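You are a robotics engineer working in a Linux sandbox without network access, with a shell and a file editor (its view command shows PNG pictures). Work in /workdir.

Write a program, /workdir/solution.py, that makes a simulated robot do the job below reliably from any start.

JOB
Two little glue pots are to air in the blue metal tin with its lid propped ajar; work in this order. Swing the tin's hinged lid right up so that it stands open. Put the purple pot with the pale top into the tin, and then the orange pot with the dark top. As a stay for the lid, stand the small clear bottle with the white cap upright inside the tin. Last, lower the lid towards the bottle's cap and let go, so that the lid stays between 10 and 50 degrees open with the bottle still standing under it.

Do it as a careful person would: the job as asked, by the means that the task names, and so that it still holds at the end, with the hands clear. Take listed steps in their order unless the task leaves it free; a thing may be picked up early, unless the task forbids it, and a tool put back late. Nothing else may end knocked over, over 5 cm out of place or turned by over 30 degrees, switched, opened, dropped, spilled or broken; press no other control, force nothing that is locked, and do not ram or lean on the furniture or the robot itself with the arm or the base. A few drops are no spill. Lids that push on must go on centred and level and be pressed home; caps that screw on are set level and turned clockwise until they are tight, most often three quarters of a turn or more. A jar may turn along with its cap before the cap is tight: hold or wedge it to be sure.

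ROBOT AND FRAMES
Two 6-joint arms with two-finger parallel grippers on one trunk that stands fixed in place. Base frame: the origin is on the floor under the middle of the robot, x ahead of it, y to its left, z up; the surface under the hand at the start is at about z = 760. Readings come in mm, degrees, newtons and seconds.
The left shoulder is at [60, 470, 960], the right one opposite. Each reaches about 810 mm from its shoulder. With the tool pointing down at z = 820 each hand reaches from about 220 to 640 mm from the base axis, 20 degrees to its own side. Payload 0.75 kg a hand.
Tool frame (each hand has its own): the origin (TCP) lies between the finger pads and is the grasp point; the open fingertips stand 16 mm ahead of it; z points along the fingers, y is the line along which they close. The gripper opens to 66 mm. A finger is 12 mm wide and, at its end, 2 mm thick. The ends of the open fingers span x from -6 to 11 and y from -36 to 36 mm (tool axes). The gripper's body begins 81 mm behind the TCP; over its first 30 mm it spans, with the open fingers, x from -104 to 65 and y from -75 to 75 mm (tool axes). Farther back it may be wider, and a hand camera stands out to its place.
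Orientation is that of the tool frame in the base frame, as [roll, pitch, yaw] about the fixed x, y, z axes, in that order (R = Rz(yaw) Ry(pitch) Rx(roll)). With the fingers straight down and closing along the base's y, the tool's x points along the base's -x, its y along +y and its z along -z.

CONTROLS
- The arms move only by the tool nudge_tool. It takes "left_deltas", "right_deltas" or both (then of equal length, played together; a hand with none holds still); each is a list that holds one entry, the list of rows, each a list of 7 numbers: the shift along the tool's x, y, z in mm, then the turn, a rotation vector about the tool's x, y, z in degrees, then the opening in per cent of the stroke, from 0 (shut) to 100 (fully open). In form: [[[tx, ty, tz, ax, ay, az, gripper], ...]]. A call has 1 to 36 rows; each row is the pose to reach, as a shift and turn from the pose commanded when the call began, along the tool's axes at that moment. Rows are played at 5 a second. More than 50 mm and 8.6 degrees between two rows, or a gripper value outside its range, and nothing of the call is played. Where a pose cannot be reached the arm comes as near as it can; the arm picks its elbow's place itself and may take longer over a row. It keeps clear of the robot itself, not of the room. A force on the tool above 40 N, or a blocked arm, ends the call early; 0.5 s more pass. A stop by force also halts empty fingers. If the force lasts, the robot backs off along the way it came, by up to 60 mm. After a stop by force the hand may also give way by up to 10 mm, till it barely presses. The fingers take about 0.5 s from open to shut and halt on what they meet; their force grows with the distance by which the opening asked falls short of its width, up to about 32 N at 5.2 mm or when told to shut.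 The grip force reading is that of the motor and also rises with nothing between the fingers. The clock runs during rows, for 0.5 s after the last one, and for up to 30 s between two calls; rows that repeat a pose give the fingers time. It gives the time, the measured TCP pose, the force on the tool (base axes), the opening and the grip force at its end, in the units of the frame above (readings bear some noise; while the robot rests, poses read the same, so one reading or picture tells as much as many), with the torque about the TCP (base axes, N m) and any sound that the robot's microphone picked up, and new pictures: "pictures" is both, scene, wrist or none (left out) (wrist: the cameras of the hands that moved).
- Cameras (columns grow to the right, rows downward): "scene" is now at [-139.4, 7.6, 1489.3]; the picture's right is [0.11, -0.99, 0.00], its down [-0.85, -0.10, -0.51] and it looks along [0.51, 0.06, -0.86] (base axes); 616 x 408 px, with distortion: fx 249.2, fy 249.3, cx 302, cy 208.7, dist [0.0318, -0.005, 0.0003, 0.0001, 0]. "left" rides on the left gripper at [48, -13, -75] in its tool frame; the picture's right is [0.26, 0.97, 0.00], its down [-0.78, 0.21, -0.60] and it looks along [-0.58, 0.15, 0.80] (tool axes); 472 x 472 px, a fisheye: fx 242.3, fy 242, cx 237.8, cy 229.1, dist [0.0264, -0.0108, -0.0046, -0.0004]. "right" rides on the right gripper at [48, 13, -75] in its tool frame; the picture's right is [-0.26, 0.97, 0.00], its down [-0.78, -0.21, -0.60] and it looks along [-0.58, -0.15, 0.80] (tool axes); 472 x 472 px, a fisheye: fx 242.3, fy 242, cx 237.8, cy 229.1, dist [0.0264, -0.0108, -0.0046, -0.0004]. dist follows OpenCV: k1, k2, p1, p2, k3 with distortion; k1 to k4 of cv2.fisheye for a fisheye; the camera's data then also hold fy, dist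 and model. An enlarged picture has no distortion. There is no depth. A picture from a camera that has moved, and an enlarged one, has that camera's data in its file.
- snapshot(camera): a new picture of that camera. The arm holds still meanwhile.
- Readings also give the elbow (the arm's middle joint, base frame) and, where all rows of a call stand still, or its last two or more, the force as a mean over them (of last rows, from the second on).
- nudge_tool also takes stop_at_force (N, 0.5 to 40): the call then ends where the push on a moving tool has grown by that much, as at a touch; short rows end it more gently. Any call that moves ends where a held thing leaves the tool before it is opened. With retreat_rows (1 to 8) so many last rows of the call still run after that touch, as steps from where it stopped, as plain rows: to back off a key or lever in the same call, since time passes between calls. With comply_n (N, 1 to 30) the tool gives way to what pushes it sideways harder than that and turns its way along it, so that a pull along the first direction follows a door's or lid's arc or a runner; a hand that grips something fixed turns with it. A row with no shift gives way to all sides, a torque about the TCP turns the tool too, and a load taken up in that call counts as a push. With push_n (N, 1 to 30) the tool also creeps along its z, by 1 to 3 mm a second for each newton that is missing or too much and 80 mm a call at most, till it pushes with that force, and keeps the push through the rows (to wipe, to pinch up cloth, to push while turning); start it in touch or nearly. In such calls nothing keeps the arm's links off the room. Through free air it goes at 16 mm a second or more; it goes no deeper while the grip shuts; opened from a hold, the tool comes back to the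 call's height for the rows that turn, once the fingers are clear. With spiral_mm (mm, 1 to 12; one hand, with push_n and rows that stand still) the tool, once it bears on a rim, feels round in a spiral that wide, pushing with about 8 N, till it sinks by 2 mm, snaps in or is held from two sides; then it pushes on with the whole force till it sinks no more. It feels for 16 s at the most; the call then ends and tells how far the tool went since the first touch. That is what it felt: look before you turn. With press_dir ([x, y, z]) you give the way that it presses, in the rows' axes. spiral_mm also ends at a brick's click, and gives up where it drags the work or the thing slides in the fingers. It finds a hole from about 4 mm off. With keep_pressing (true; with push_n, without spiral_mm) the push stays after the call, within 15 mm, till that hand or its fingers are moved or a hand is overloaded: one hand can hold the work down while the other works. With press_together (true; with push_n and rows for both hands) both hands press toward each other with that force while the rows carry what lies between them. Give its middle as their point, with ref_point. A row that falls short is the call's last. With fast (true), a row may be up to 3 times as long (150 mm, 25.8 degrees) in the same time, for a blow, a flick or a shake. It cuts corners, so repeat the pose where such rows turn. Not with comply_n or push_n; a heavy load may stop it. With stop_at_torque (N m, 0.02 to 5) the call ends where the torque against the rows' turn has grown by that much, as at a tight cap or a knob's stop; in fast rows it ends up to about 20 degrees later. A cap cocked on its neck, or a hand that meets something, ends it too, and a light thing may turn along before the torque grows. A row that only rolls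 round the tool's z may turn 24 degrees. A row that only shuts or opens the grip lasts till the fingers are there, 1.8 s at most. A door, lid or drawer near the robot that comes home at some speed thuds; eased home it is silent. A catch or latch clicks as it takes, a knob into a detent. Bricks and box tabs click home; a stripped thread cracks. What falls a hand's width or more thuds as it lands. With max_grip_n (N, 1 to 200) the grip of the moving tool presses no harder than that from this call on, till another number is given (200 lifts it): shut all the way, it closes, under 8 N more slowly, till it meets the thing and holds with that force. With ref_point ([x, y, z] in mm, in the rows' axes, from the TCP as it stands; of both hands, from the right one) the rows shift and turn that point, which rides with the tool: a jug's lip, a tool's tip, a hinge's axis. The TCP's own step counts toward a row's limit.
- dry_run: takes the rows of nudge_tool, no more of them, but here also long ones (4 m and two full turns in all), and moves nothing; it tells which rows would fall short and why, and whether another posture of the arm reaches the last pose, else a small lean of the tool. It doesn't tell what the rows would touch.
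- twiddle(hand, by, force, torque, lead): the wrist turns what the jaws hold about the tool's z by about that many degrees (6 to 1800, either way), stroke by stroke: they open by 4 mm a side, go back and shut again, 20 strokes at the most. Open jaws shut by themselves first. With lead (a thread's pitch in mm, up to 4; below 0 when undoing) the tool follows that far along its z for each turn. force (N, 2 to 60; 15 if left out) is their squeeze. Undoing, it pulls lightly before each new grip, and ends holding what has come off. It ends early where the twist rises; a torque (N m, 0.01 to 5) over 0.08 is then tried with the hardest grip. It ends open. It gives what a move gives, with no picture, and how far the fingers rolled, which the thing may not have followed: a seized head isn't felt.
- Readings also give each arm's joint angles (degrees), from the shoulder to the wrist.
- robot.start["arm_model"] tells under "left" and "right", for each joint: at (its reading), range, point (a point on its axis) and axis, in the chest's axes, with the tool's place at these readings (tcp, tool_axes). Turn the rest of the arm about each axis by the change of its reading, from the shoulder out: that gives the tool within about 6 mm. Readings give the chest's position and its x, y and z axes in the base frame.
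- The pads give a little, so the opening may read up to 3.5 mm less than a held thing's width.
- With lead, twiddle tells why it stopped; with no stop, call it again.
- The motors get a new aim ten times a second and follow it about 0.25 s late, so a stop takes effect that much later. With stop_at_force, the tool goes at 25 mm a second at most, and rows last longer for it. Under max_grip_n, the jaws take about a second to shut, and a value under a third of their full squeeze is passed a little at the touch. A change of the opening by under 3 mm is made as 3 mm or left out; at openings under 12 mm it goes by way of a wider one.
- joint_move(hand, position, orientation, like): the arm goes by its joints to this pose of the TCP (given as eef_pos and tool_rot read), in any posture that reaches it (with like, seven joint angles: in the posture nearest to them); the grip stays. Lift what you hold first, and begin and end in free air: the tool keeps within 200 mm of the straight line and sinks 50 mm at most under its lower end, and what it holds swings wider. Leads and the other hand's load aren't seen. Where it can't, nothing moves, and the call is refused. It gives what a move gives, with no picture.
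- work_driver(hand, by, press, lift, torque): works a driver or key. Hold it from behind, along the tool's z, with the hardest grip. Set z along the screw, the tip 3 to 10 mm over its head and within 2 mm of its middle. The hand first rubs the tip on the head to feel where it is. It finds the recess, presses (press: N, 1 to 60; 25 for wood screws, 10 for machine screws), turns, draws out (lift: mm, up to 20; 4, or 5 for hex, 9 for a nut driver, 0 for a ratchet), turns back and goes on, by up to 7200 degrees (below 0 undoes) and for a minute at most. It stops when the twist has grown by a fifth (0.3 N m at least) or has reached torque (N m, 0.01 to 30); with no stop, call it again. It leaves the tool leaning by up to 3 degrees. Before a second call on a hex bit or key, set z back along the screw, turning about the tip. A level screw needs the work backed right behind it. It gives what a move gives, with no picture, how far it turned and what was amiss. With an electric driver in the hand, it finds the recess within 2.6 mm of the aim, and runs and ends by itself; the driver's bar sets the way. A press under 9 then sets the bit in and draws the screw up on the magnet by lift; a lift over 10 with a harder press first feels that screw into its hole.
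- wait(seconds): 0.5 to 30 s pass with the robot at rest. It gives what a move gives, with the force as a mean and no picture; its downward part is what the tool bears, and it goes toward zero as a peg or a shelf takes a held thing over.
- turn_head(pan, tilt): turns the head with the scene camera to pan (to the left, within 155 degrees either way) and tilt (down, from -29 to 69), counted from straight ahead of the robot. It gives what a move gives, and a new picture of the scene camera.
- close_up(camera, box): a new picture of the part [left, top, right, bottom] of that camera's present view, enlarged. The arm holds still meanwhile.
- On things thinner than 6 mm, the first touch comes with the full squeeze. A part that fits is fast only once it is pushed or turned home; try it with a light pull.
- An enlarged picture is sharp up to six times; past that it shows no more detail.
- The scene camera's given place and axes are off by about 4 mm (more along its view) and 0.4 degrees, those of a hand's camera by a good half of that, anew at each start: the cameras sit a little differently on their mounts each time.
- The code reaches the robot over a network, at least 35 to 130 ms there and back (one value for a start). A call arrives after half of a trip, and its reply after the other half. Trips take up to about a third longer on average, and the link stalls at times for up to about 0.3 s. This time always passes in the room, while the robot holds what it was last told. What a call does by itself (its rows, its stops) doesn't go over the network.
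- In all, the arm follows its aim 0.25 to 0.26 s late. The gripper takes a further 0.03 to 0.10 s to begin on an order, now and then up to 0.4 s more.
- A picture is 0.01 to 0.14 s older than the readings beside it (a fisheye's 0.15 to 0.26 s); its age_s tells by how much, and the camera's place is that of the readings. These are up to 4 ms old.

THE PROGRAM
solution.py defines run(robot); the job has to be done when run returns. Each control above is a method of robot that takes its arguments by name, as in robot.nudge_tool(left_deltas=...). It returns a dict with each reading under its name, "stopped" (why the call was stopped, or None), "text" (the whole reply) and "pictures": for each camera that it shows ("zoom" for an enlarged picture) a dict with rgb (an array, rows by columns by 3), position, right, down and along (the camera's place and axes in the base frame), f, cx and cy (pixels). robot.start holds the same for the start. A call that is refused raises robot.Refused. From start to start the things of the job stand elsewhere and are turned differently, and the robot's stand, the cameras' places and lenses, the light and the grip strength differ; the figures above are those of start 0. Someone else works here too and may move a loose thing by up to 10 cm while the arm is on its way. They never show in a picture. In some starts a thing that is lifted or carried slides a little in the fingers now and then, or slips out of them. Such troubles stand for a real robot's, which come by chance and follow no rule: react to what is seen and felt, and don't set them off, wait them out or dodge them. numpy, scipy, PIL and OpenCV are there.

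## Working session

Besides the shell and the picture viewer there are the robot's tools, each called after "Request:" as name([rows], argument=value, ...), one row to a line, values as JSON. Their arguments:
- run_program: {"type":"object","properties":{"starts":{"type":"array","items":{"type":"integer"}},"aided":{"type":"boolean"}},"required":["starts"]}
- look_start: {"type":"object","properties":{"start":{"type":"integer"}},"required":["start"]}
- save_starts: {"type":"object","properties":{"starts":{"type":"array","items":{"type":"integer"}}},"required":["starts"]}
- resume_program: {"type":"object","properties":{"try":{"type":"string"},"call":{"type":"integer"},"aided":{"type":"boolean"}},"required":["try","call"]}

Start 0 reads:
time_s: 0.0
left_eef_pos: [396.2, 470.9, 1111.3]
left_tool_rot: [-180.0, -0.6, -180.0]
left_force: [-0.1, 0.6, -0.7]
left_wrist_torque: [0.0, -0.04, -0.01]
left_grip_width: 66.0
left_gripper_force: 0.1
left_joint angles: [-0.1, -3.2, 0.0, 84.0, 0.0, 99.9, -0.2]
left_elbow: [102.0, 470.1, 1263.1]
right_eef_pos: [328.1, -259.9, 1117.4]
right_tool_rot: [-179.7, -0.5, -179.9]
right_force: [-0.6, 0.0, -0.6]
right_wrist_torque: [-0.03, 0.04, 0.02]
right_grip_width: 66.0
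right_gripper_force: 0.0
right_joint angles: [38.1, -2.3, 0.0, 81.7, 0.1, 101.1, 37.9]
right_elbow: [97.1, -441.2, 1261.9]
chest position: [-0.1, 0.1, 960.0]
chest axes: [[1.0, 0.0, 0.0], [0.0, 1.0, 0.0], [0.0, 0.0, 1.0]]
head pan, tilt: [6.4, 59.3]
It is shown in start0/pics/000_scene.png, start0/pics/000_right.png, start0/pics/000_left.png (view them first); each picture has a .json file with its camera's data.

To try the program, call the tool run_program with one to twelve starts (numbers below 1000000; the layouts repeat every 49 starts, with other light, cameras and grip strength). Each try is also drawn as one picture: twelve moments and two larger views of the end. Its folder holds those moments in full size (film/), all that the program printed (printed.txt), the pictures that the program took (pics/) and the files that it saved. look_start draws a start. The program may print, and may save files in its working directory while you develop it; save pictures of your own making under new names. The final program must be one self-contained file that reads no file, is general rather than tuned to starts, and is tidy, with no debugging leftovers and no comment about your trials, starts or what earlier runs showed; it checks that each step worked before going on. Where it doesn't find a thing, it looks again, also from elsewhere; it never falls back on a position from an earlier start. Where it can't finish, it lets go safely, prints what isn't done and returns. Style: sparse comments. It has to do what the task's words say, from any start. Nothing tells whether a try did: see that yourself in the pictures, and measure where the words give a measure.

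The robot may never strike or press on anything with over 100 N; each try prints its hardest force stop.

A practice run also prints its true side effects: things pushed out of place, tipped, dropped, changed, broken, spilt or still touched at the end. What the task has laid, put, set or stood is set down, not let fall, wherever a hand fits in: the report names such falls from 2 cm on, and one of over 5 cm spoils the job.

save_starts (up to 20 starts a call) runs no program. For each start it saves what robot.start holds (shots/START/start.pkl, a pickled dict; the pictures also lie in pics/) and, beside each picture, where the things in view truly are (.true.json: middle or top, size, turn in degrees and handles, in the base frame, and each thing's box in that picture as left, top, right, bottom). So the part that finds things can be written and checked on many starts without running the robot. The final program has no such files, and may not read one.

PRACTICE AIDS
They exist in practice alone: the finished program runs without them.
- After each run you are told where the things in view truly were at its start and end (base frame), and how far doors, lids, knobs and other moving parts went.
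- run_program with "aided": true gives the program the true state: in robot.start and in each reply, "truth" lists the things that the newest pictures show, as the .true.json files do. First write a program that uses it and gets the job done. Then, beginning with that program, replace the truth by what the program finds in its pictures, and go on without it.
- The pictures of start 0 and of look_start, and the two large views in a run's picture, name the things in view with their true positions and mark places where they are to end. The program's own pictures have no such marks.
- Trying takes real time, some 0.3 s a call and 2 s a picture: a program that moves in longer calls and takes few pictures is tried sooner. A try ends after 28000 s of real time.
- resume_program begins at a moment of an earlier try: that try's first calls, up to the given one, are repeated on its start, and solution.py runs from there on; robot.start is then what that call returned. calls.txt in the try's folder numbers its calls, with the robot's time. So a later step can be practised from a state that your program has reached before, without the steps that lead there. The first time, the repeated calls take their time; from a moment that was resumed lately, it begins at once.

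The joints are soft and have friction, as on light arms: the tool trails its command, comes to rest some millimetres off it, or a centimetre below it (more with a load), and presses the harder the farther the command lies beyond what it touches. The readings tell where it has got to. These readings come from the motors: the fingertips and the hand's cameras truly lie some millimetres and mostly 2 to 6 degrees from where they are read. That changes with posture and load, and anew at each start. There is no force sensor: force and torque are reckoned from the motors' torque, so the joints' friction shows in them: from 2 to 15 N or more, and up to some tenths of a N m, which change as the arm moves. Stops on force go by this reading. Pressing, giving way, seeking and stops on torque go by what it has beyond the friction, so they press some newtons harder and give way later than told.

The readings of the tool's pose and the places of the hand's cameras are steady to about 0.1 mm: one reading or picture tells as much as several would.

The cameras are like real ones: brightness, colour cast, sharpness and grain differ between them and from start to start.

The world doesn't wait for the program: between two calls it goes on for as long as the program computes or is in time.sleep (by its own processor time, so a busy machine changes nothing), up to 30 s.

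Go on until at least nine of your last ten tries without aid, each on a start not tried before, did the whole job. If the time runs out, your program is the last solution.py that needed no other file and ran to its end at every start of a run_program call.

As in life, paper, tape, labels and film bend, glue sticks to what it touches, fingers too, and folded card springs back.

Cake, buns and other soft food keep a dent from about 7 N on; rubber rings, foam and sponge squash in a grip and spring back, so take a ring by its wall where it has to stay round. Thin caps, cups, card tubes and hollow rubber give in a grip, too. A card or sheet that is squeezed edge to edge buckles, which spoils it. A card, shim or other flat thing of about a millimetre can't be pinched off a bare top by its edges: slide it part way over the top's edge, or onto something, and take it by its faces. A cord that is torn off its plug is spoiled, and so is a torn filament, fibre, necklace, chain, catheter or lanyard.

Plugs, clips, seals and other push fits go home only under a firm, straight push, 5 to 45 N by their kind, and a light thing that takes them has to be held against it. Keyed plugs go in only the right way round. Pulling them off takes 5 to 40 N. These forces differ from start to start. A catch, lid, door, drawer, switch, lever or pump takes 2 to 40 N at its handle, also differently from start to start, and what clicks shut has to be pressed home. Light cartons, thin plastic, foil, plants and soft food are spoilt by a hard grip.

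```bash
cd /workdir; ls -laR . | head -50; cat start0/pics/*.json; nproc; free -g; python3 -V; python3 -c "import cv2, numpy, scipy; print(cv2.__version__, numpy.__version__, scipy.__version__)"; pip list 2>/dev/null
```

```text
.:
total 16
drwxr-xr-x  4 agent agent 4096 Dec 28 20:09 .
drwxr-xr-x 22 root  root  4096 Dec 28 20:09 ..
drwxr-xr-x  2 agent agent 4096 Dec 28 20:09 pics
drwxr-xr-x  3 agent agent 4096 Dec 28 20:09 start0

./pics:
total 8
drwxr-xr-x 2 agent agent 4096 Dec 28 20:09 .
drwxr-xr-x 4 agent agent 4096 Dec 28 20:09 ..

./start0:
total 12
drwxr-xr-x 3 agent agent 4096 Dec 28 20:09 .
drwxr-xr-x 4 agent agent 4096 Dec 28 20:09 ..
drwxr-xr-x 2 agent agent 4096 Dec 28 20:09 pics

./start0/pics:
total 1064
drwxr-xr-x 2 agent agent   4096 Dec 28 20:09 .
drwxr-xr-x 3 agent agent   4096 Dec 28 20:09 ..
-rw-r--r-- 1 agent agent    274 Jan  1  1970 000_left.json
-rw-r--r-- 1 agent agent 352422 Jan  1  1970 000_left.png
-rw-r--r-- 1 agent agent    277 Jan  1  1970 000_right.json
-rw-r--r-- 1 agent agent 339920 Jan  1  1970 000_right.png
-rw-r--r-- 1 agent agent    272 Jan  1  1970 000_scene.json
-rw-r--r-- 1 agent agent 371539 Jan  1  1970 000_scene.png
{"position": [349.0, 458.1, 1187.2], "right": [-0.2552, 0.9669, 0.0023], "down": [0.7819, 0.2049, 0.5887], "along": [0.5687, 0.1521, -0.8083], "f": 242.3, "cx": 237.8, "cy": 229.1, "fy": 242.0, "dist": [0.0264, -0.0108, -0.0046, -0.0004], "model": "fisheye", "age_s": 0.215}{"position": [281.6, -246.9, 1193.0], "right": [0.2555, 0.9668, -0.0073], "down": [0.7805, -0.2018, 0.5918], "along": [0.5707, -0.1569, -0.8061], "f": 242.3, "cx": 237.8, "cy": 229.1, "fy": 242.0, "dist": [0.0264, -0.0108, -0.0046, -0.0004], "model": "fisheye", "age_s": 0.214}{"position": [-139.4, 7.6, 1489.3], "right": [0.1109, -0.9938, 0.0], "down":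 [-0.8549, -0.0954, -0.5099], "along": [0.5068, 0.0565, -0.8602], "f": 249.2, "cx": 302.0, "cy": 208.7, "fy": 249.3, "dist": [0.0318, -0.005, 0.0003, 0.0001, 0], "model": "radial", "age_s": 0.037}2
               total        used        free      shared  buff/cache   available
Mem:               3           0           3           0           0           3
Swap:              0           0           0
Python 3.13.15
4.12.0 2.3.5 1.16.1
```

View /workdir/start0/pics/000_scene.png

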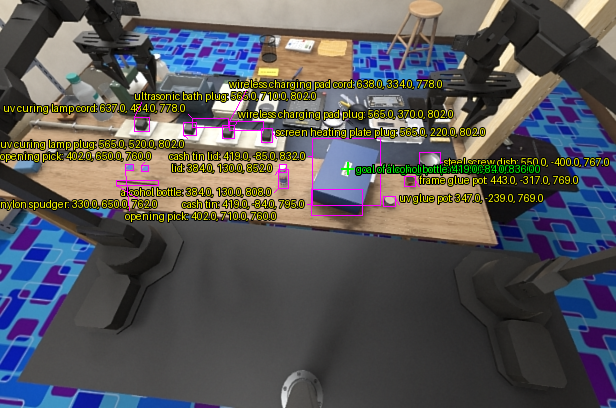

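View /workdir/start0/pics/000_right.png

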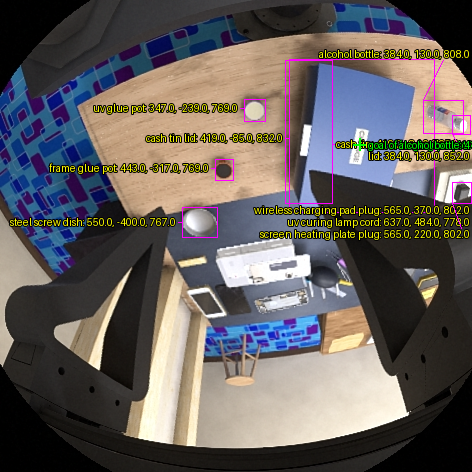

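View /workdir/start0/pics/000_left.png

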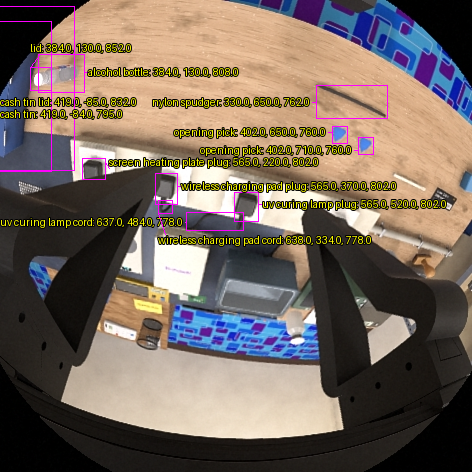

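Request:
save_starts(starts=[0,1,2,3,4,5,6,7,8,9,10,11,12,13,14,15,16,17,18,19])

```text
shots/0: start.pkl, pics/000_scene.true.json, pics/000_right.true.json, pics/000_left.true.json
shots/1: start.pkl, pics/000_scene.true.json, pics/000_right.true.json, pics/000_left.true.json
shots/2: start.pkl, pics/000_scene.true.json, pics/000_right.true.json, pics/000_left.true.json
shots/3: start.pkl, pics/000_scene.true.json, pics/000_right.true.json, pics/000_left.true.json
shots/4: start.pkl, pics/000_scene.true.json, pics/000_right.true.json, pics/000_left.true.json
shots/5: start.pkl, pics/000_scene.true.json, pics/000_right.true.json, pics/000_left.true.json
shots/6: start.pkl, pics/000_scene.true.json, pics/000_right.true.json, pics/000_left.true.json
shots/7: start.pkl, pics/000_scene.true.json, pics/000_right.true.json, pics/000_left.true.json
shots/8: start.pkl, pics/000_scene.true.json, pics/000_right.true.json, pics/000_left.true.json
shots/9: start.pkl, pics/000_scene.true.json, pics/000_right.true.json, pics/000_left.true.json
shots/10: start.pkl, pics/000_scene.true.json, pics/000_right.true.json, pics/000_left.true.json
shots/11: start.pkl, pics/000_scene.true.json, pics/000_right.true.json, pics/000_left.true.json
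shots/12: start.pkl, pics/000_scene.true.json, pics/000_right.true.json, pics/000_left.true.json
shots/13: start.pkl, pics/000_scene.true.json, pics/000_right.true.json, pics/000_left.true.json
shots/14: start.pkl, pics/000_scene.true.json, pics/000_right.true.json, pics/000_left.true.json
shots/15: start.pkl, pics/000_scene.true.json, pics/000_right.true.json, pics/000_left.true.json
shots/16: start.pkl, pics/000_scene.true.json, pics/000_right.true.json, pics/000_left.true.json
shots/17: start.pkl, pics/000_scene.true.json, pics/000_right.true.json, pics/000_left.true.json
shots/18: start.pkl, pics/000_scene.true.json, pics/000_right.true.json, pics/000_left.true.json
shots/19: start.pkl, pics/000_scene.true.json, pics/000_right.true.json, pics/000_left.true.json
```

```bash
cd /workdir; ls -R shots/0; cat shots/0/pics/000_scene.true.json; python3 -c "
import pickle
d=pickle.load(open('shots/0/start.pkl','rb'))
for k,v in d.items():
    if k=='pictures':
        for c,p in v.items(): print(c,{a:(b.shape if a=='rgb' else b) for a,b in p.items()})
    else: print(k,':',v)
"
```

```text
shots/0:
pics
start.pkl

shots/0/pics:
000_left.json
000_left.png
000_left.true.json
000_right.json
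000_right.png
000_right.true.json
000_scene.json
000_scene.png
000_scene.true.json
{"time_s": 0.0, "things": [{"name": "cash tin lid", "centre": [419.0, -85.0, 832.0], "handles": [[396.0, -174.0, 832.0]], "moves": "turns", "axis": [-0.97, 0.25, 0.0], "pivot": [441.0, 0.0, 831.0], "now": -0.0, "shut_open": [0.0, 105.0], "box": [312, 138, 380, 205]}, {"name": "uv glue pot", "centre": [347.0, -239.0, 769.0], "size": [34.0, 34.0, 18.0], "yaw": 94.0, "tilt": 0, "foot_top_z": [760.0, 778.0], "box": [383, 196, 395, 206]}, {"name": "cash tin", "centre": [419.0, -84.0, 795.0], "size": [240.0, 170.0, 70.0], "yaw": -14.0, "tilt": 0, "foot_top_z": [760.0, 830.0], "box": [311, 189, 362, 215]}, {"name": "frame glue pot", "centre": [443.0, -317.0, 769.0], "size": [34.0, 34.0, 18.0], "yaw": -2.0, "tilt": 0, "foot_top_z": [760.0, 778.0], "box": [404, 176, 415, 186]}, {"name": "alcohol bottle", "centre": [384.0, 130.0, 808.0], "size": [34.0, 34.0, 96.0], "yaw": -85.0, "tilt": 0, "foot_top_z": [760.0, 856.0], "box": [278, 169, 288, 188]}, {"name": "uv curing lamp plug", "centre": [565.0, 520.0, 802.0], "size": [36.0, 40.0, 43.0], "yaw": 90.0, "tilt": 0, "foot_top_z": [780.0, 823.0], "box": [183, 122, 196, 135]}, {"name": "wireless charging pad plug", "centre": [565.0, 370.0, 802.0], "size": [36.0, 40.0, 43.0], "yaw": 90.0, "tilt": 0, "foot_top_z": [780.0, 823.0], "box": [222, 125, 234, 138]}, {"name": "opening pick", "centre": [402.0, 650.0, 760.0], "size": [28.0, 29.0, 1.0], "yaw": 90.0, "tilt": 0, "foot_top_z": [760.0, 761.0], "box": [141, 165, 148, 171]}, {"name": "nylon spudger", "centre": [330.0, 650.0, 762.0], "size": [150.0, 6.0, 5.0], "yaw": 90.0, "tilt": 0, "foot_top_z": [760.0, 765.0], "box": [116, 180, 158, 185]}, {"name": "uv curing lamp cord", "centre": [637.0, 484.0, 778.0],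 "corners": [[595.0, 520.0, 813.0], [687.0, 415.0, 767.0], [687.0, 415.0, 767.0], [627.0, 526.0, 780.0]], "top_z": 820.0, "box": [192, 118, 228, 127]}, {"name": "ultrasonic bath plug", "centre": [565.0, 710.0, 802.0], "size": [36.0, 40.0, 43.0], "yaw": 90.0, "tilt": 0, "foot_top_z": [780.0, 823.0], "box": [134, 117, 149, 131]}, {"name": "opening pick", "centre": [402.0, 710.0, 760.0], "size": [28.0, 29.0, 1.0], "yaw": 90.0, "tilt": 0, "foot_top_z": [760.0, 761.0], "box": [125, 164, 133, 170]}, {"name": "screen heating plate plug", "centre": [565.0, 220.0, 802.0], "size": [36.0, 40.0, 43.0], "yaw": 90.0, "tilt": 0, "foot_top_z": [780.0, 823.0], "box": [261, 128, 272, 142]}, {"name": "lid", "centre": [384.0, 130.0, 852.0], "size": [23.0, 23.0, 14.0], "yaw": -85.0, "tilt": 0, "foot_top_z": [845.0, 859.0], "box": [279, 164, 286, 172]}, {"name": "wireless charging pad cord", "centre": [638.0, 334.0, 778.0], "corners": [[595.0, 370.0, 813.0], [690.0, 265.0, 766.0], [690.0, 265.0, 766.0], [626.0, 376.0, 780.0]], "top_z": 820.0, "box": [229, 121, 263, 130]}, {"name": "steel screw dish", "centre": [550.0, -400.0, 767.0], "size": [74.0, 72.0, 15.0], "yaw": 90.0, "tilt": 0, "foot_top_z": [760.0, 775.0], "box": [419, 152, 440, 167]}]}stopped : None
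text : time_s: 0.0
left_eef_pos: [396.2, 470.9, 1111.3]
left_tool_rot: [-180.0, -0.6, -180.0]
left_force: [-0.1, 0.6, -0.7]
left_wrist_torque: [0.0, -0.04, -0.01]
left_grip_width: 66.0
left_gripper_force: 0.1
left_joint angles: [-0.1, -3.2, 0.0, 84.0, 0.0, 99.9, -0.2]
left_elbow: [102.0, 470.1, 1263.1]
right_eef_pos: [328.1, -259.9, 1117.4]
right_tool_rot: [-179.7, -0.5, -179.9]
right_force: [-0.6, 0.0, -0.6]
right_wrist_torque: [-0.03, 0.04, 0.02]
right_grip_width: 66.0
right_gripper_force: 0.0
right_joint angles: [38.1, -2.3, 0.0, 81.7, 0.1, 101.1, 37.9]
right_elbow: [97.1, -441.2, 1261.9]
chest position: [-0.1, 0.1, 960.0]
chest axes: [[1.0, 0.0, 0.0], [0.0, 1.0, 0.0], [0.0, 0.0, 1.0]]
head pan, tilt: [6.4, 59.3]
time_s : 0.0
left_eef_pos : [396.2, 470.9, 1111.3]
left_tool_rot : [-180.0, -0.6, -180.0]
left_force : [-0.1, 0.6, -0.7]
left_wrist_torque : [0.0, -0.04, -0.01]
left_grip_width : 66.0
left_gripper_force : 0.1
left_joint angles : [-0.1, -3.2, 0.0, 84.0, 0.0, 99.9, -0.2]
left_elbow : [102.0, 470.1, 1263.1]
right_eef_pos : [328.1, -259.9, 1117.4]
right_tool_rot : [-179.7, -0.5, -179.9]
right_force : [-0.6, 0.0, -0.6]
right_wrist_torque : [-0.03, 0.04, 0.02]
right_grip_width : 66.0
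right_gripper_force : 0.0
right_joint angles : [38.1, -2.3, 0.0, 81.7, 0.1, 101.1, 37.9]
right_elbow : [97.1, -441.2, 1261.9]
chest position : [-0.1, 0.1, 960.0]
chest axes : [[1.0, 0.0, 0.0], [0.0, 1.0, 0.0], [0.0, 0.0, 1.0]]
head pan, tilt : [6.4, 59.3]
scene {'position': array([-139.4,    7.6, 1489.3]), 'right': array([ 0.1109, -0.9938,  0.    ]), 'down': array([-0.8549, -0.0954, -0.5099]), 'along': array([ 0.5068,  0.0565, -0.8602]), 'f': 249.2, 'cx': 302.0, 'cy': 208.7, 'fy': 249.3, 'dist': array([ 0.0318, -0.005 ,  0.0003,  0.0001,  0.    ]), 'model': 'radial', 'age_s': 0.037, 'rgb': (408, 616, 3)}
right {'position': array([ 281.6, -246.9, 1193. ]), 'right': array([ 0.2555,  0.9668, -0.0073]), 'down': array([ 0.7805, -0.2018,  0.5918]), 'along': array([ 0.5707, -0.1569, -0.8061]), 'f': 242.3, 'cx': 237.8, 'cy': 229.1, 'fy': 242.0, 'dist': array([ 0.0264, -0.0108, -0.0046, -0.0004]), 'model': 'fisheye', 'age_s': 0.214, 'rgb': (472, 472, 3)}
left {'position': array([ 349. ,  458.1, 1187.2]), 'right': array([-0.2552,  0.9669,  0.0023]), 'down': array([0.7819, 0.2049, 0.5887]), 'along': array([ 0.5687,  0.1521, -0.8083]), 'f': 242.3, 'cx': 237.8, 'cy': 229.1, 'fy': 242.0, 'dist': array([ 0.0264, -0.0108, -0.0046, -0.0004]), 'model': 'fisheye', 'age_s': 0.215, 'rgb': (472, 472, 3)}
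arm_model : {'left': {'at': [-0.13, -3.25, 0.0, 83.99, -0.01, 99.89, -0.18], 'range': [[-175.0, 175.0], [-104.0, 70.0], [0.0, 0.0], [2.0, 178.0], [-175.0, 175.0], [-105.0, 126.0], [-175.0, 175.0]], 'point': [[60.0, 470.0, -48.0], [60.0, 470.0, 0.0], [60.0, 470.0, 0.0], [102.5, 470.1, 302.9], [299.9, 470.6, 335.1], [398.6, 470.8, 351.1], [397.4, 470.8, 246.4]], 'axis': [[0.0, 0.0, -1.0], [-0.0023, 1.0, 0.0], [0.0, 0.0, 0.0], [-0.0023, 1.0, 0.0], [-0.987, -0.0023, -0.1608], [-0.0023, 1.0, 0.0002], [0.0111, -0.0002, 0.9999]], 'slides': [False, False, False, False, False, False, False], 'tcp': [396.4, 470.8, 151.4], 'tool_axes': [[-0.9999, -0.0001, 0.0103], [-0.0001, 1.0, 0.0002], [-0.0103, 0.0002, -0.9999]]}, 'right': {'at': [38.05, -2.29, 0.0, 81.72, 0.08, 101.14, 37.95], 'range': [[-175.0, 175.0], [-104.0, 70.0], [0.0, 0.0], [2.0, 178.0], [-175.0, 175.0], [-105.0, 126.0], [-175.0, 175.0]], 'point': [[60.0, -470.0, -48.1], [60.0, -470.0, 0.0], [60.0, -470.0, 0.0], [97.4, -440.7, 302.1], [252.2, -319.5, 338.8], [329.6, -258.9, 357.2], [328.7, -259.5, 252.5]], 'axis': [[0.0, 0.0, 1.0], [-0.6164, 0.7874, 0.0], [0.0, 0.0, 0.0], [-0.6164, 0.7874, 0.0], [0.7741, 0.6059, 0.1835], [-0.6166, 0.7873, 0.0014], [-0.0087, -0.005, -1.0]], 'slides': [False, False, False, False, False, False, False], 'tcp': [328.0, -259.9, 157.5], 'tool_axes': [[-1.0, -0.0013, 0.0079], [-0.0014, 1.0, -0.005], [-0.0079, -0.005, -1.0]]}}
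```

Request:
save_starts(starts=[20,21,22,23,24,25,26,27,28,29,30,31,32,33,34,35,36,37,38,39])

```text
shots/20: start.pkl, pics/000_scene.true.json, pics/000_right.true.json, pics/000_left.true.json
shots/21: start.pkl, pics/000_scene.true.json, pics/000_right.true.json, pics/000_left.true.json
shots/22: start.pkl, pics/000_scene.true.json, pics/000_right.true.json, pics/000_left.true.json
shots/23: start.pkl, pics/000_scene.true.json, pics/000_right.true.json, pics/000_left.true.json
shots/24: start.pkl, pics/000_scene.true.json, pics/000_right.true.json, pics/000_left.true.json
shots/25: start.pkl, pics/000_scene.true.json, pics/000_right.true.json, pics/000_left.true.json
shots/26: start.pkl, pics/000_scene.true.json, pics/000_right.true.json, pics/000_left.true.json
shots/27: start.pkl, pics/000_scene.true.json, pics/000_right.true.json, pics/000_left.true.json
shots/28: start.pkl, pics/000_scene.true.json, pics/000_right.true.json, pics/000_left.true.json
shots/29: start.pkl, pics/000_scene.true.json, pics/000_right.true.json, pics/000_left.true.json
shots/30: start.pkl, pics/000_scene.true.json, pics/000_right.true.json, pics/000_left.true.json
shots/31: start.pkl, pics/000_scene.true.json, pics/000_right.true.json, pics/000_left.true.json
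shots/32: start.pkl, pics/000_scene.true.json, pics/000_right.true.json, pics/000_left.true.json
shots/33: start.pkl, pics/000_scene.true.json, pics/000_right.true.json, pics/000_left.true.json
shots/34: start.pkl, pics/000_scene.true.json, pics/000_right.true.json, pics/000_left.true.json
shots/35: start.pkl, pics/000_scene.true.json, pics/000_right.true.json, pics/000_left.true.json
shots/36: start.pkl, pics/000_scene.true.json, pics/000_right.true.json, pics/000_left.true.json
shots/37: start.pkl, pics/000_scene.true.json, pics/000_right.true.json, pics/000_left.true.json
shots/38: start.pkl, pics/000_scene.true.json, pics/000_right.true.json, pics/000_left.true.json
shots/39: start.pkl, pics/000_scene.true.json, pics/000_right.true.json, pics/000_left.true.json
```

Request:
save_starts(starts=[40,41,42,43,44,45,46,47,48])

```text
shots/40: start.pkl, pics/000_scene.true.json, pics/000_right.true.json, pics/000_left.true.json
shots/41: start.pkl, pics/000_scene.true.json, pics/000_right.true.json, pics/000_left.true.json
shots/42: start.pkl, pics/000_scene.true.json, pics/000_right.true.json, pics/000_left.true.json
shots/43: start.pkl, pics/000_scene.true.json, pics/000_right.true.json, pics/000_left.true.json
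shots/44: start.pkl, pics/000_scene.true.json, pics/000_right.true.json, pics/000_left.true.json
shots/45: start.pkl, pics/000_scene.true.json, pics/000_right.true.json, pics/000_left.true.json
shots/46: start.pkl, pics/000_scene.true.json, pics/000_right.true.json, pics/000_left.true.json
shots/47: start.pkl, pics/000_scene.true.json, pics/000_right.true.json, pics/000_left.true.json
shots/48: start.pkl, pics/000_scene.true.json, pics/000_right.true.json, pics/000_left.true.json
```

```bash
cd /workdir; cat > tools_list.py <<'E'
import json,glob,pickle,numpy as np
def truth(s):
    T={}
    for c in ('scene','right','left'):
        for t in json.load(open(f'shots/{s}/pics/000_{c}.true.json'))['things']:
            T.setdefault(t['name'],t)
    return T
if __name__=='__main__':
  for s in range(49):
    T=truth(s); d=pickle.load(open(f'shots/{s}/start.pkl','rb'))
    def c(n):
        return (T[n]['centre'] if n in T else None)
    l=T['cash tin lid']
    print(s,'tin',c('cash tin'),T['cash tin']['yaw'],T['cash tin']['size'],'h',l['handles'],'piv',l['pivot'],l['now'],'uv',c('uv glue pot'),'fr',c('frame glue pot'),'bot',c('alcohol bottle'), d['head pan, tilt'])
E
python3 tools_list.py | sed 's/\.0//g'
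```

```text
0 tin [419, -84, 795] -14 [240, 170, 70] h [[396, -174, 832]] piv [441, 0, 831] -0 uv [347, -239, 769] fr [443, -317, 769] bot [384, 130, 808] [6.4, 59.3]
1 tin [436, -54, 795] 5 [240, 170, 70] h [[445, -146, 832]] piv [428, 33, 831] -0 uv [266, -225, 769] fr [372, -346, 769] bot [402, 110, 808] [-20.2, 52]
2 tin [431, 42, 795] 0 [240, 170, 70] h [[431, -51, 832]] piv [431, 129, 831] -0 uv [280, -92, 769] fr [382, -260, 769] bot [414, 221, 808] [2.2, 60.7]
3 tin [428, -89, 795] -96 [240, 170, 70] h [[336, -79, 832]] piv [515, -98, 831] -0 uv [395, -422, 769] fr [391, -257, 769] bot [392, 73, 808] [2.6, 39.9]
4 tin [456, 3, 795] 11 [240, 170, 70] h [[473, -88, 832]] piv [440, 88, 831] -0 uv [332, -249, 769] fr [464, -153, 769] bot [410, 148, 808] [3.3, 44.5]
5 tin [424, -126, 795] -41 [240, 170, 70] h [[362, -196, 832]] piv [482, -61, 831] -0 uv [325, -414, 769] fr [428, -336, 769] bot [383, 99, 808] [-19.8, 51]
6 tin [424, -164, 795] 81 [240, 170, 70] h [[516, -179, 832]] piv [338, -150, 831] -0 uv [323, -438, 769] fr [364, -375, 769] bot [394, 43, 808] [-26.4, 59.5]
7 tin [429, -27, 795] -12 [240, 170, 70] h [[410, -118, 832]] piv [447, 58, 831] -0 uv [421, -211, 769] fr [479, -333, 769] bot [382, 131, 808] [-7.3, 58.4]
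8 tin [428, -73, 795] 136 [240, 170, 70] h [[492, -6, 832]] piv [368, -136, 831] -0 uv [412, -400, 769] fr [415, -280, 769] bot [403, 125, 808] [-4.8, 45.5]
9 tin [459, 43, 795] -126 [240, 170, 70] h [[384, 98, 832]] piv [529, -8, 831] -0 uv [277, -44, 769] fr [341, -160, 769] bot [400, 230, 808] [7.2, 52]
10 tin [447, -28, 795] 162 [240, 170, 70] h [[476, 60, 832]] piv [420, -111, 831] -0 uv [303, -277, 769] fr [346, -215, 769] bot [421, 131, 808] [-21.9, 57]
11 tin [420, -81, 795] 63 [240, 170, 70] h [[503, -124, 832]] piv [343, -41, 831] -0 uv [259, -291, 769] fr [420, -355, 769] bot [385, 133, 808] [-20.6, 57.2]
12 tin [445, -31, 795] 173 [240, 170, 70] h [[456, 61, 832]] piv [435, -117, 831] -0 uv [473, -306, 769] fr [432, -219, 769] bot [394, 111, 808] [-14.7, 55.6]
13 tin [452, -57, 795] -36 [240, 170, 70] h [[397, -132, 832]] piv [503, 13, 831] -0 uv [268, -280, 769] fr [368, -249, 769] bot [396, 117, 808] [-21.3, 43.9]
14 tin [452, -95, 795] -171 [240, 170, 70] h [[438, -3, 832]] piv [465, -181, 831] -0 uv [462, -234, 769] fr [421, -374, 769] bot [399, 111, 808] [-25.1, 43.4]
15 tin [437, -59, 795] 28 [240, 170, 70] h [[481, -141, 832]] piv [396, 18, 831] -0 uv [299, -352, 769] fr [428, -299, 769] bot [408, 114, 808] [-10, 46.5]
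16 tin [445, -104, 795] 24 [240, 170, 70] h [[483, -189, 832]] piv [409, -25, 831] -0 uv [334, -373, 769] fr [413, -279, 769] bot [397, 148, 808] [-21.9, 58.8]
17 tin [427, -60, 795] 56 [240, 170, 70] h [[504, -113, 832]] piv [355, -11, 831] -0 uv [436, -333, 769] fr [303, -276, 769] bot [404, 141, 808] [-17, 59.7]
18 tin [471, -52, 795] -161 [240, 170, 70] h [[440, 36, 832]] piv [500, -134, 831] -0 uv [351, -369, 769] fr [457, -267, 769] bot [413, 179, 808] [1.3, 51]
19 tin [451, -57, 795] 13 [240, 170, 70] h [[472, -148, 832]] piv [432, 28, 831] -0 uv [306, -269, 769] fr [437, -209, 769] bot [407, 129, 808] [-1.6, 52.8]
20 tin [430, -18, 795] -116 [240, 170, 70] h [[347, 23, 832]] piv [508, -56, 831] -0 uv [458, -316, 769] fr [475, -204, 769] bot [390, 171, 808] [-2.3, 46.6]
21 tin [454, -88, 795] -85 [240, 170, 70] h [[361, -96, 832]] piv [541, -80, 831] -0 uv [356, -408, 769] fr [456, -298, 769] bot [403, 147, 808] [-0.7, 49.4]
22 tin [415, -86, 795] 84 [240, 170, 70] h [[508, -95, 832]] piv [328, -77, 831] -0 uv [308, -345, 769] fr [362, -251, 769] bot [393, 134, 808] [-19.8, 49.3]
23 tin [423, -24, 795] -10 [240, 170, 70] h [[407, -115, 832]] piv [438, 62, 831] -0 uv [344, -313, 769] fr [481, -301, 769] bot [384, 130, 808] [-24.4, 52]
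24 tin [445, -56, 795] -25 [240, 170, 70] h [[405, -140, 832]] piv [482, 23, 831] -0 uv [458, -341, 769] fr [464, -251, 769] bot [426, 127, 808] [-6.8, 45.6]
25 tin [433, -177, 795] 170 [240, 170, 70] h [[450, -86, 832]] piv [417, -263, 831] -0 uv [258, -432, 769] fr [481, -386, 769] bot [416, 94, 808] [-11.1, 57.5]
26 tin [463, -15, 795] -143 [240, 170, 70] h [[407, 59, 832]] piv [515, -85, 831] -0 uv [325, -300, 769] fr [303, -208, 769] bot [406, 169, 808] [3.5, 41.2]
27 tin [457, -96, 795] 170 [240, 170, 70] h [[473, -4, 832]] piv [442, -182, 831] -0 uv [323, -239, 769] fr [386, -354, 769] bot [419, 131, 808] [-4.9, 57]
28 tin [446, -158, 795] 109 [240, 170, 70] h [[534, -127, 832]] piv [364, -186, 831] -0 uv [289, -258, 769] fr [416, -332, 769] bot [412, 86, 808] [-18.1, 48.9]
29 tin [445, -147, 795] -146 [240, 170, 70] h [[394, -70, 832]] piv [493, -219, 831] -0 uv [263, -395, 769] fr [478, -344, 769] bot [398, 46, 808] [0.6, 39.4]
30 tin [438, -112, 795] 36 [240, 170, 70] h [[492, -188, 832]] piv [387, -41, 831] -0 uv [245, -301, 769] fr [325, -329, 769] bot [388, 119, 808] [2, 47.1]
31 tin [417, -64, 795] 66 [240, 170, 70] h [[502, -102, 832]] piv [338, -28, 831] -0 uv [423, -332, 769] fr [339, -327, 769] bot [400, 130, 808] [-2.7, 59.8]
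32 tin [429, -184, 795] 165 [240, 170, 70] h [[452, -94, 832]] piv [407, -268, 831] -0 uv [326, -468, 769] fr [389, -455, 769] bot [411, 27, 808] [-8.3, 47.6]
33 tin [442, 3, 795] 103 [240, 170, 70] h [[533, 24, 832]] piv [357, -17, 831] -0 uv [345, -349, 769] fr [344, -277, 769] bot [408, 177, 808] [-17.2, 55.8]
34 tin [415, -42, 795] -87 [240, 170, 70] h [[322, -47, 832]] piv [502, -37, 831] -0 uv [313, -221, 769] fr [394, -409, 769] bot [396, 135, 808] [-5.4, 47.2]
35 tin [409, -73, 795] 61 [240, 170, 70] h [[490, -118, 832]] piv [333, -31, 831] -0 uv [271, -313, 769] fr [375, -364, 769] bot [387, 112, 808] [-0.7, 57.6]
36 tin [432, -190, 795] 115 [240, 170, 70] h [[517, -151, 832]] piv [353, -226, 831] -0 uv [313, -400, 769] fr [396, -388, 769] bot [394, 84, 808] [-8.2, 56.6]
37 tin [433, -64, 795] -121 [240, 170, 70] h [[353, -16, 832]] piv [508, -109, 831] -0 uv [276, -267, 769] fr [425, -276, 769] bot [402, 143, 808] [-2.6, 44.7]
38 tin [415, -127, 795] 57 [240, 170, 70] h [[493, -177, 832]] piv [342, -80, 831] -0 uv [334, -318, 769] fr [369, -415, 769] bot [389, 90, 808] [-26.2, 55]
39 tin [458, -136, 795] 98 [240, 170, 70] h [[550, -123, 832]] piv [372, -148, 831] -0 uv [314, -304, 769] fr [322, -197, 769] bot [416, 131, 808] [-4.3, 50.3]
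40 tin [436, -98, 795] 95 [240, 170, 70] h [[529, -90, 832]] piv [349, -106, 831] -0 uv [431, -329, 769] fr [419, -269, 769] bot [382, 141, 808] [-11.2, 43.4]
41 tin [465, -113, 795] 162 [240, 170, 70] h [[494, -25, 832]] piv [438, -196, 831] -0 uv [363, -434, 769] fr [347, -350, 769] bot [415, 87, 808] [-21.2, 56.8]
42 tin [442, -188, 795] -178 [240, 170, 70] h [[439, -95, 832]] piv [445, -275, 831] -0 uv [402, -441, 769] fr [427, -355, 769] bot [399, 86, 808] [-5.8, 40.1]
43 tin [445, -108, 795] 18 [240, 170, 70] h [[474, -196, 832]] piv [418, -25, 831] -0 uv [375, -330, 769] fr [368, -394, 769] bot [421, 130, 808] [-24, 44.6]
44 tin [420, -66, 795] 56 [240, 170, 70] h [[497, -119, 832]] piv [348, -17, 831] -0 uv [331, -249, 769] fr [344, -331, 769] bot [397, 137, 808] [0.2, 52.7]
45 tin [454, -106, 795] 63 [240, 170, 70] h [[537, -148, 832]] piv [377, -66, 831] -0 uv [360, -291, 769] fr [360, -360, 769] bot [408, 111, 808] [-16.1, 44.5]
46 tin [438, -37, 795] 97 [240, 170, 70] h [[530, -25, 832]] piv [352, -48, 831] -0 uv [299, -257, 769] fr [426, -250, 769] bot [414, 131, 808] [-25.3, 48.8]
47 tin [428, -134, 795] -80 [240, 170, 70] h [[336, -150, 832]] piv [514, -119, 831] -0 uv [256, -274, 769] fr [396, -433, 769] bot [411, 33, 808] [-8.2, 47.9]
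48 tin [445, 188, 795] 19 [240, 170, 70] h [[475, 100, 832]] piv [417, 271, 831] -0 uv [329, -69, 769] fr [477, -102, 769] bot [398, 450, 808] [16.1, 46.4]
```

```bash
cd /workdir; cat > mont.py <<'E'
import sys,cv2,numpy as np
def mont(ims,cols,scale=1.0,labels=None):
    h=max(i.shape[0] for i in ims); w=max(i.shape[1] for i in ims)
    rows=(len(ims)+cols-1)//cols
    M=np.zeros((rows*h,cols*w,3),np.uint8)
    for k,i in enumerate(ims):
        r,c=divmod(k,cols); M[r*h:r*h+i.shape[0],c*w:c*w+i.shape[1]]=i
        if labels: cv2.putText(M,str(labels[k]),(c*w+5,r*h+20),0,0.7,(0,255,255),2)
    return cv2.resize(M,None,fx=scale,fy=scale,interpolation=cv2.INTER_AREA) if scale!=1 else M
E
python3 -c "
from mont import *
S=[1,3,6,8,9,10,14,22,48]
cv2.imwrite('pics/m1.png',mont([cv2.imread(f'shots/{s}/pics/000_scene.png') for s in S],3,1,S))
S=[0,1,3,6,8,9,10,14,22,28,34,48]
cv2.imwrite('pics/m2.png',mont([cv2.imread(f'shots/{s}/pics/000_right.png') for s in S],4,1,S))
"
```

```text
(no output)
```

View /workdir/pics/m1.png

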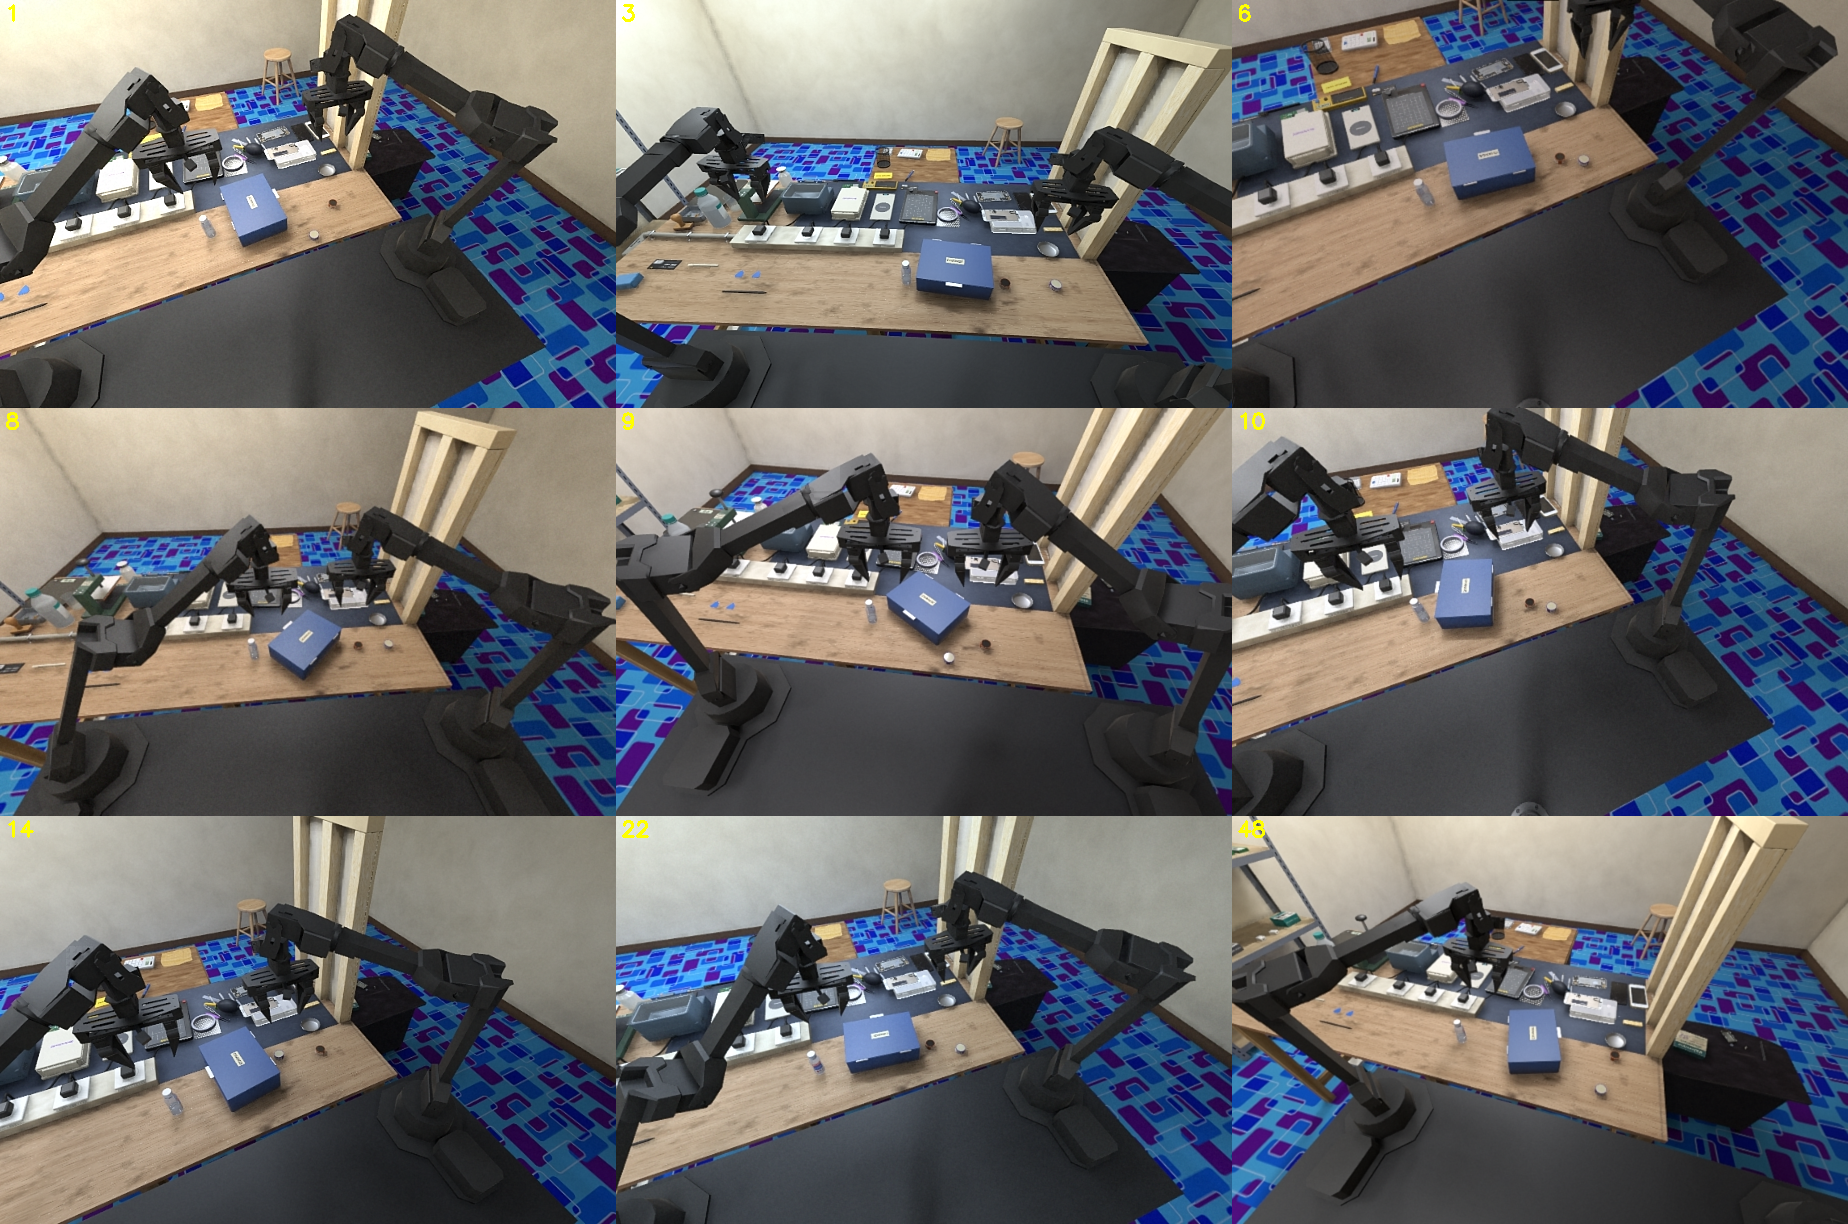

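View /workdir/pics/m2.png

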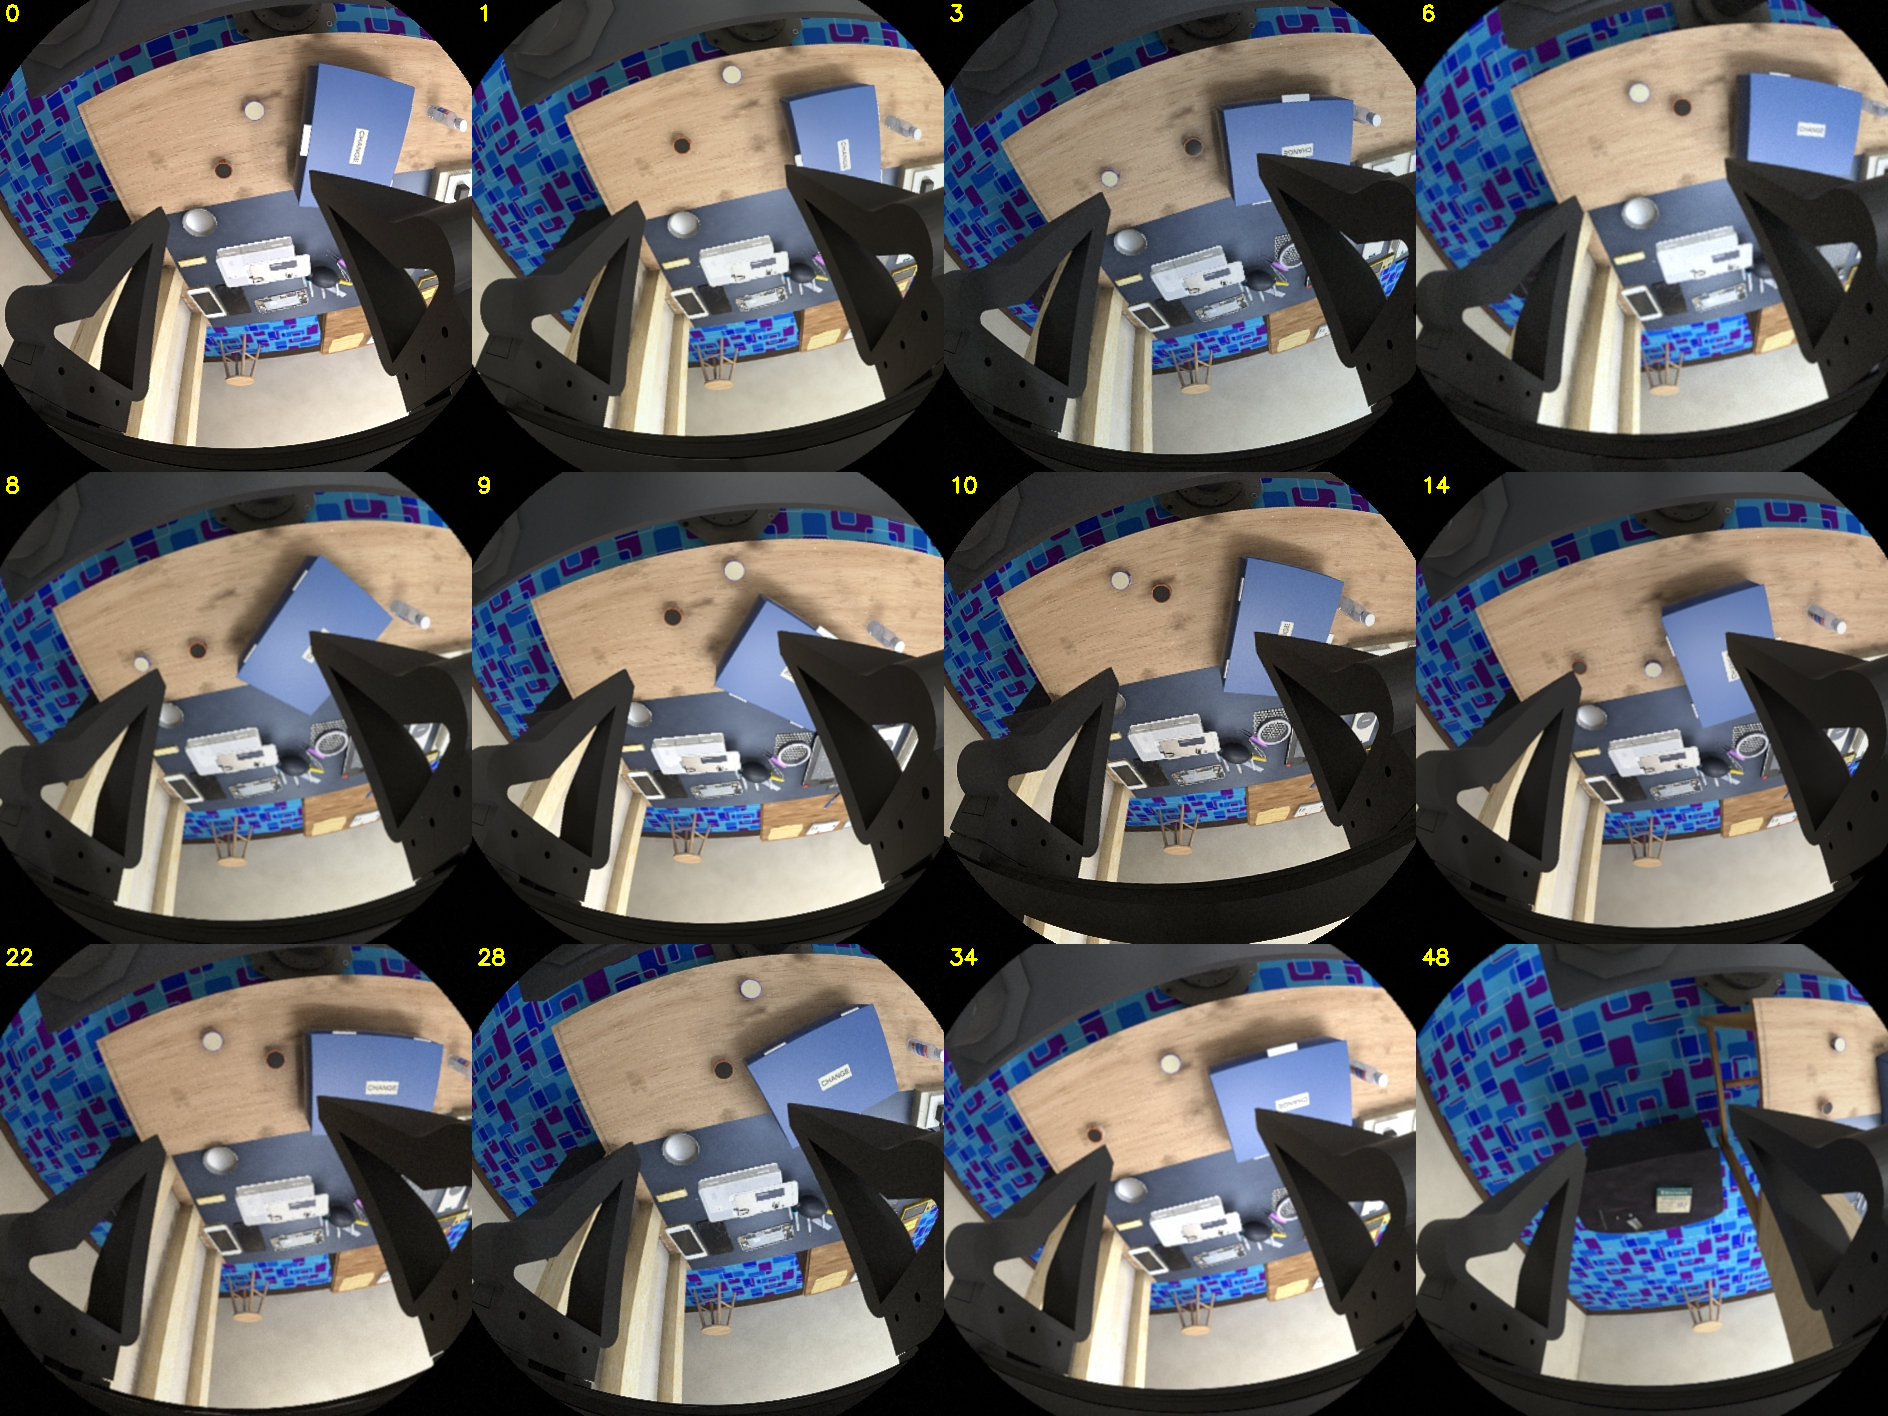

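```bash
cd /workdir; cat > solution.py <<'E'
import numpy as np
def run(robot):
    T={t['name']:t for t in robot.start['truth']} if isinstance(robot.start['truth'],list) else robot.start['truth']
    print(robot.start['truth'])
    for n in ('cash tin','uv glue pot','frame glue pot','alcohol bottle'):
        print(T[n])
    r=robot.turn_head(pan=-5,tilt=55)
    print(r['text']); print(r['truth'])
    T={t['name']:t for t in r['truth']}
    for n,h in (('cash tin',55),('uv glue pot',20),('frame glue pot',20),('alcohol bottle',25)):
        b=T[n]['box']; c=((b[0]+b[2])/2,(b[1]+b[3])/2)
        r=robot.close_up(camera='scene',box=[int(c[0]-h),int(c[1]-h),int(c[0]+h),int(c[1]+h)])
        print(r['text']); print({k:(v.shape if k=='rgb' else v) for k,v in r['pictures']['zoom'].items()})
    r=robot.close_up(camera='right',box=[240,50,440,250])
    print(r['text']); print({k:(v.shape if k=='rgb' else v) for k,v in r['pictures']['zoom'].items()})
E
```

```text
(no output)
```

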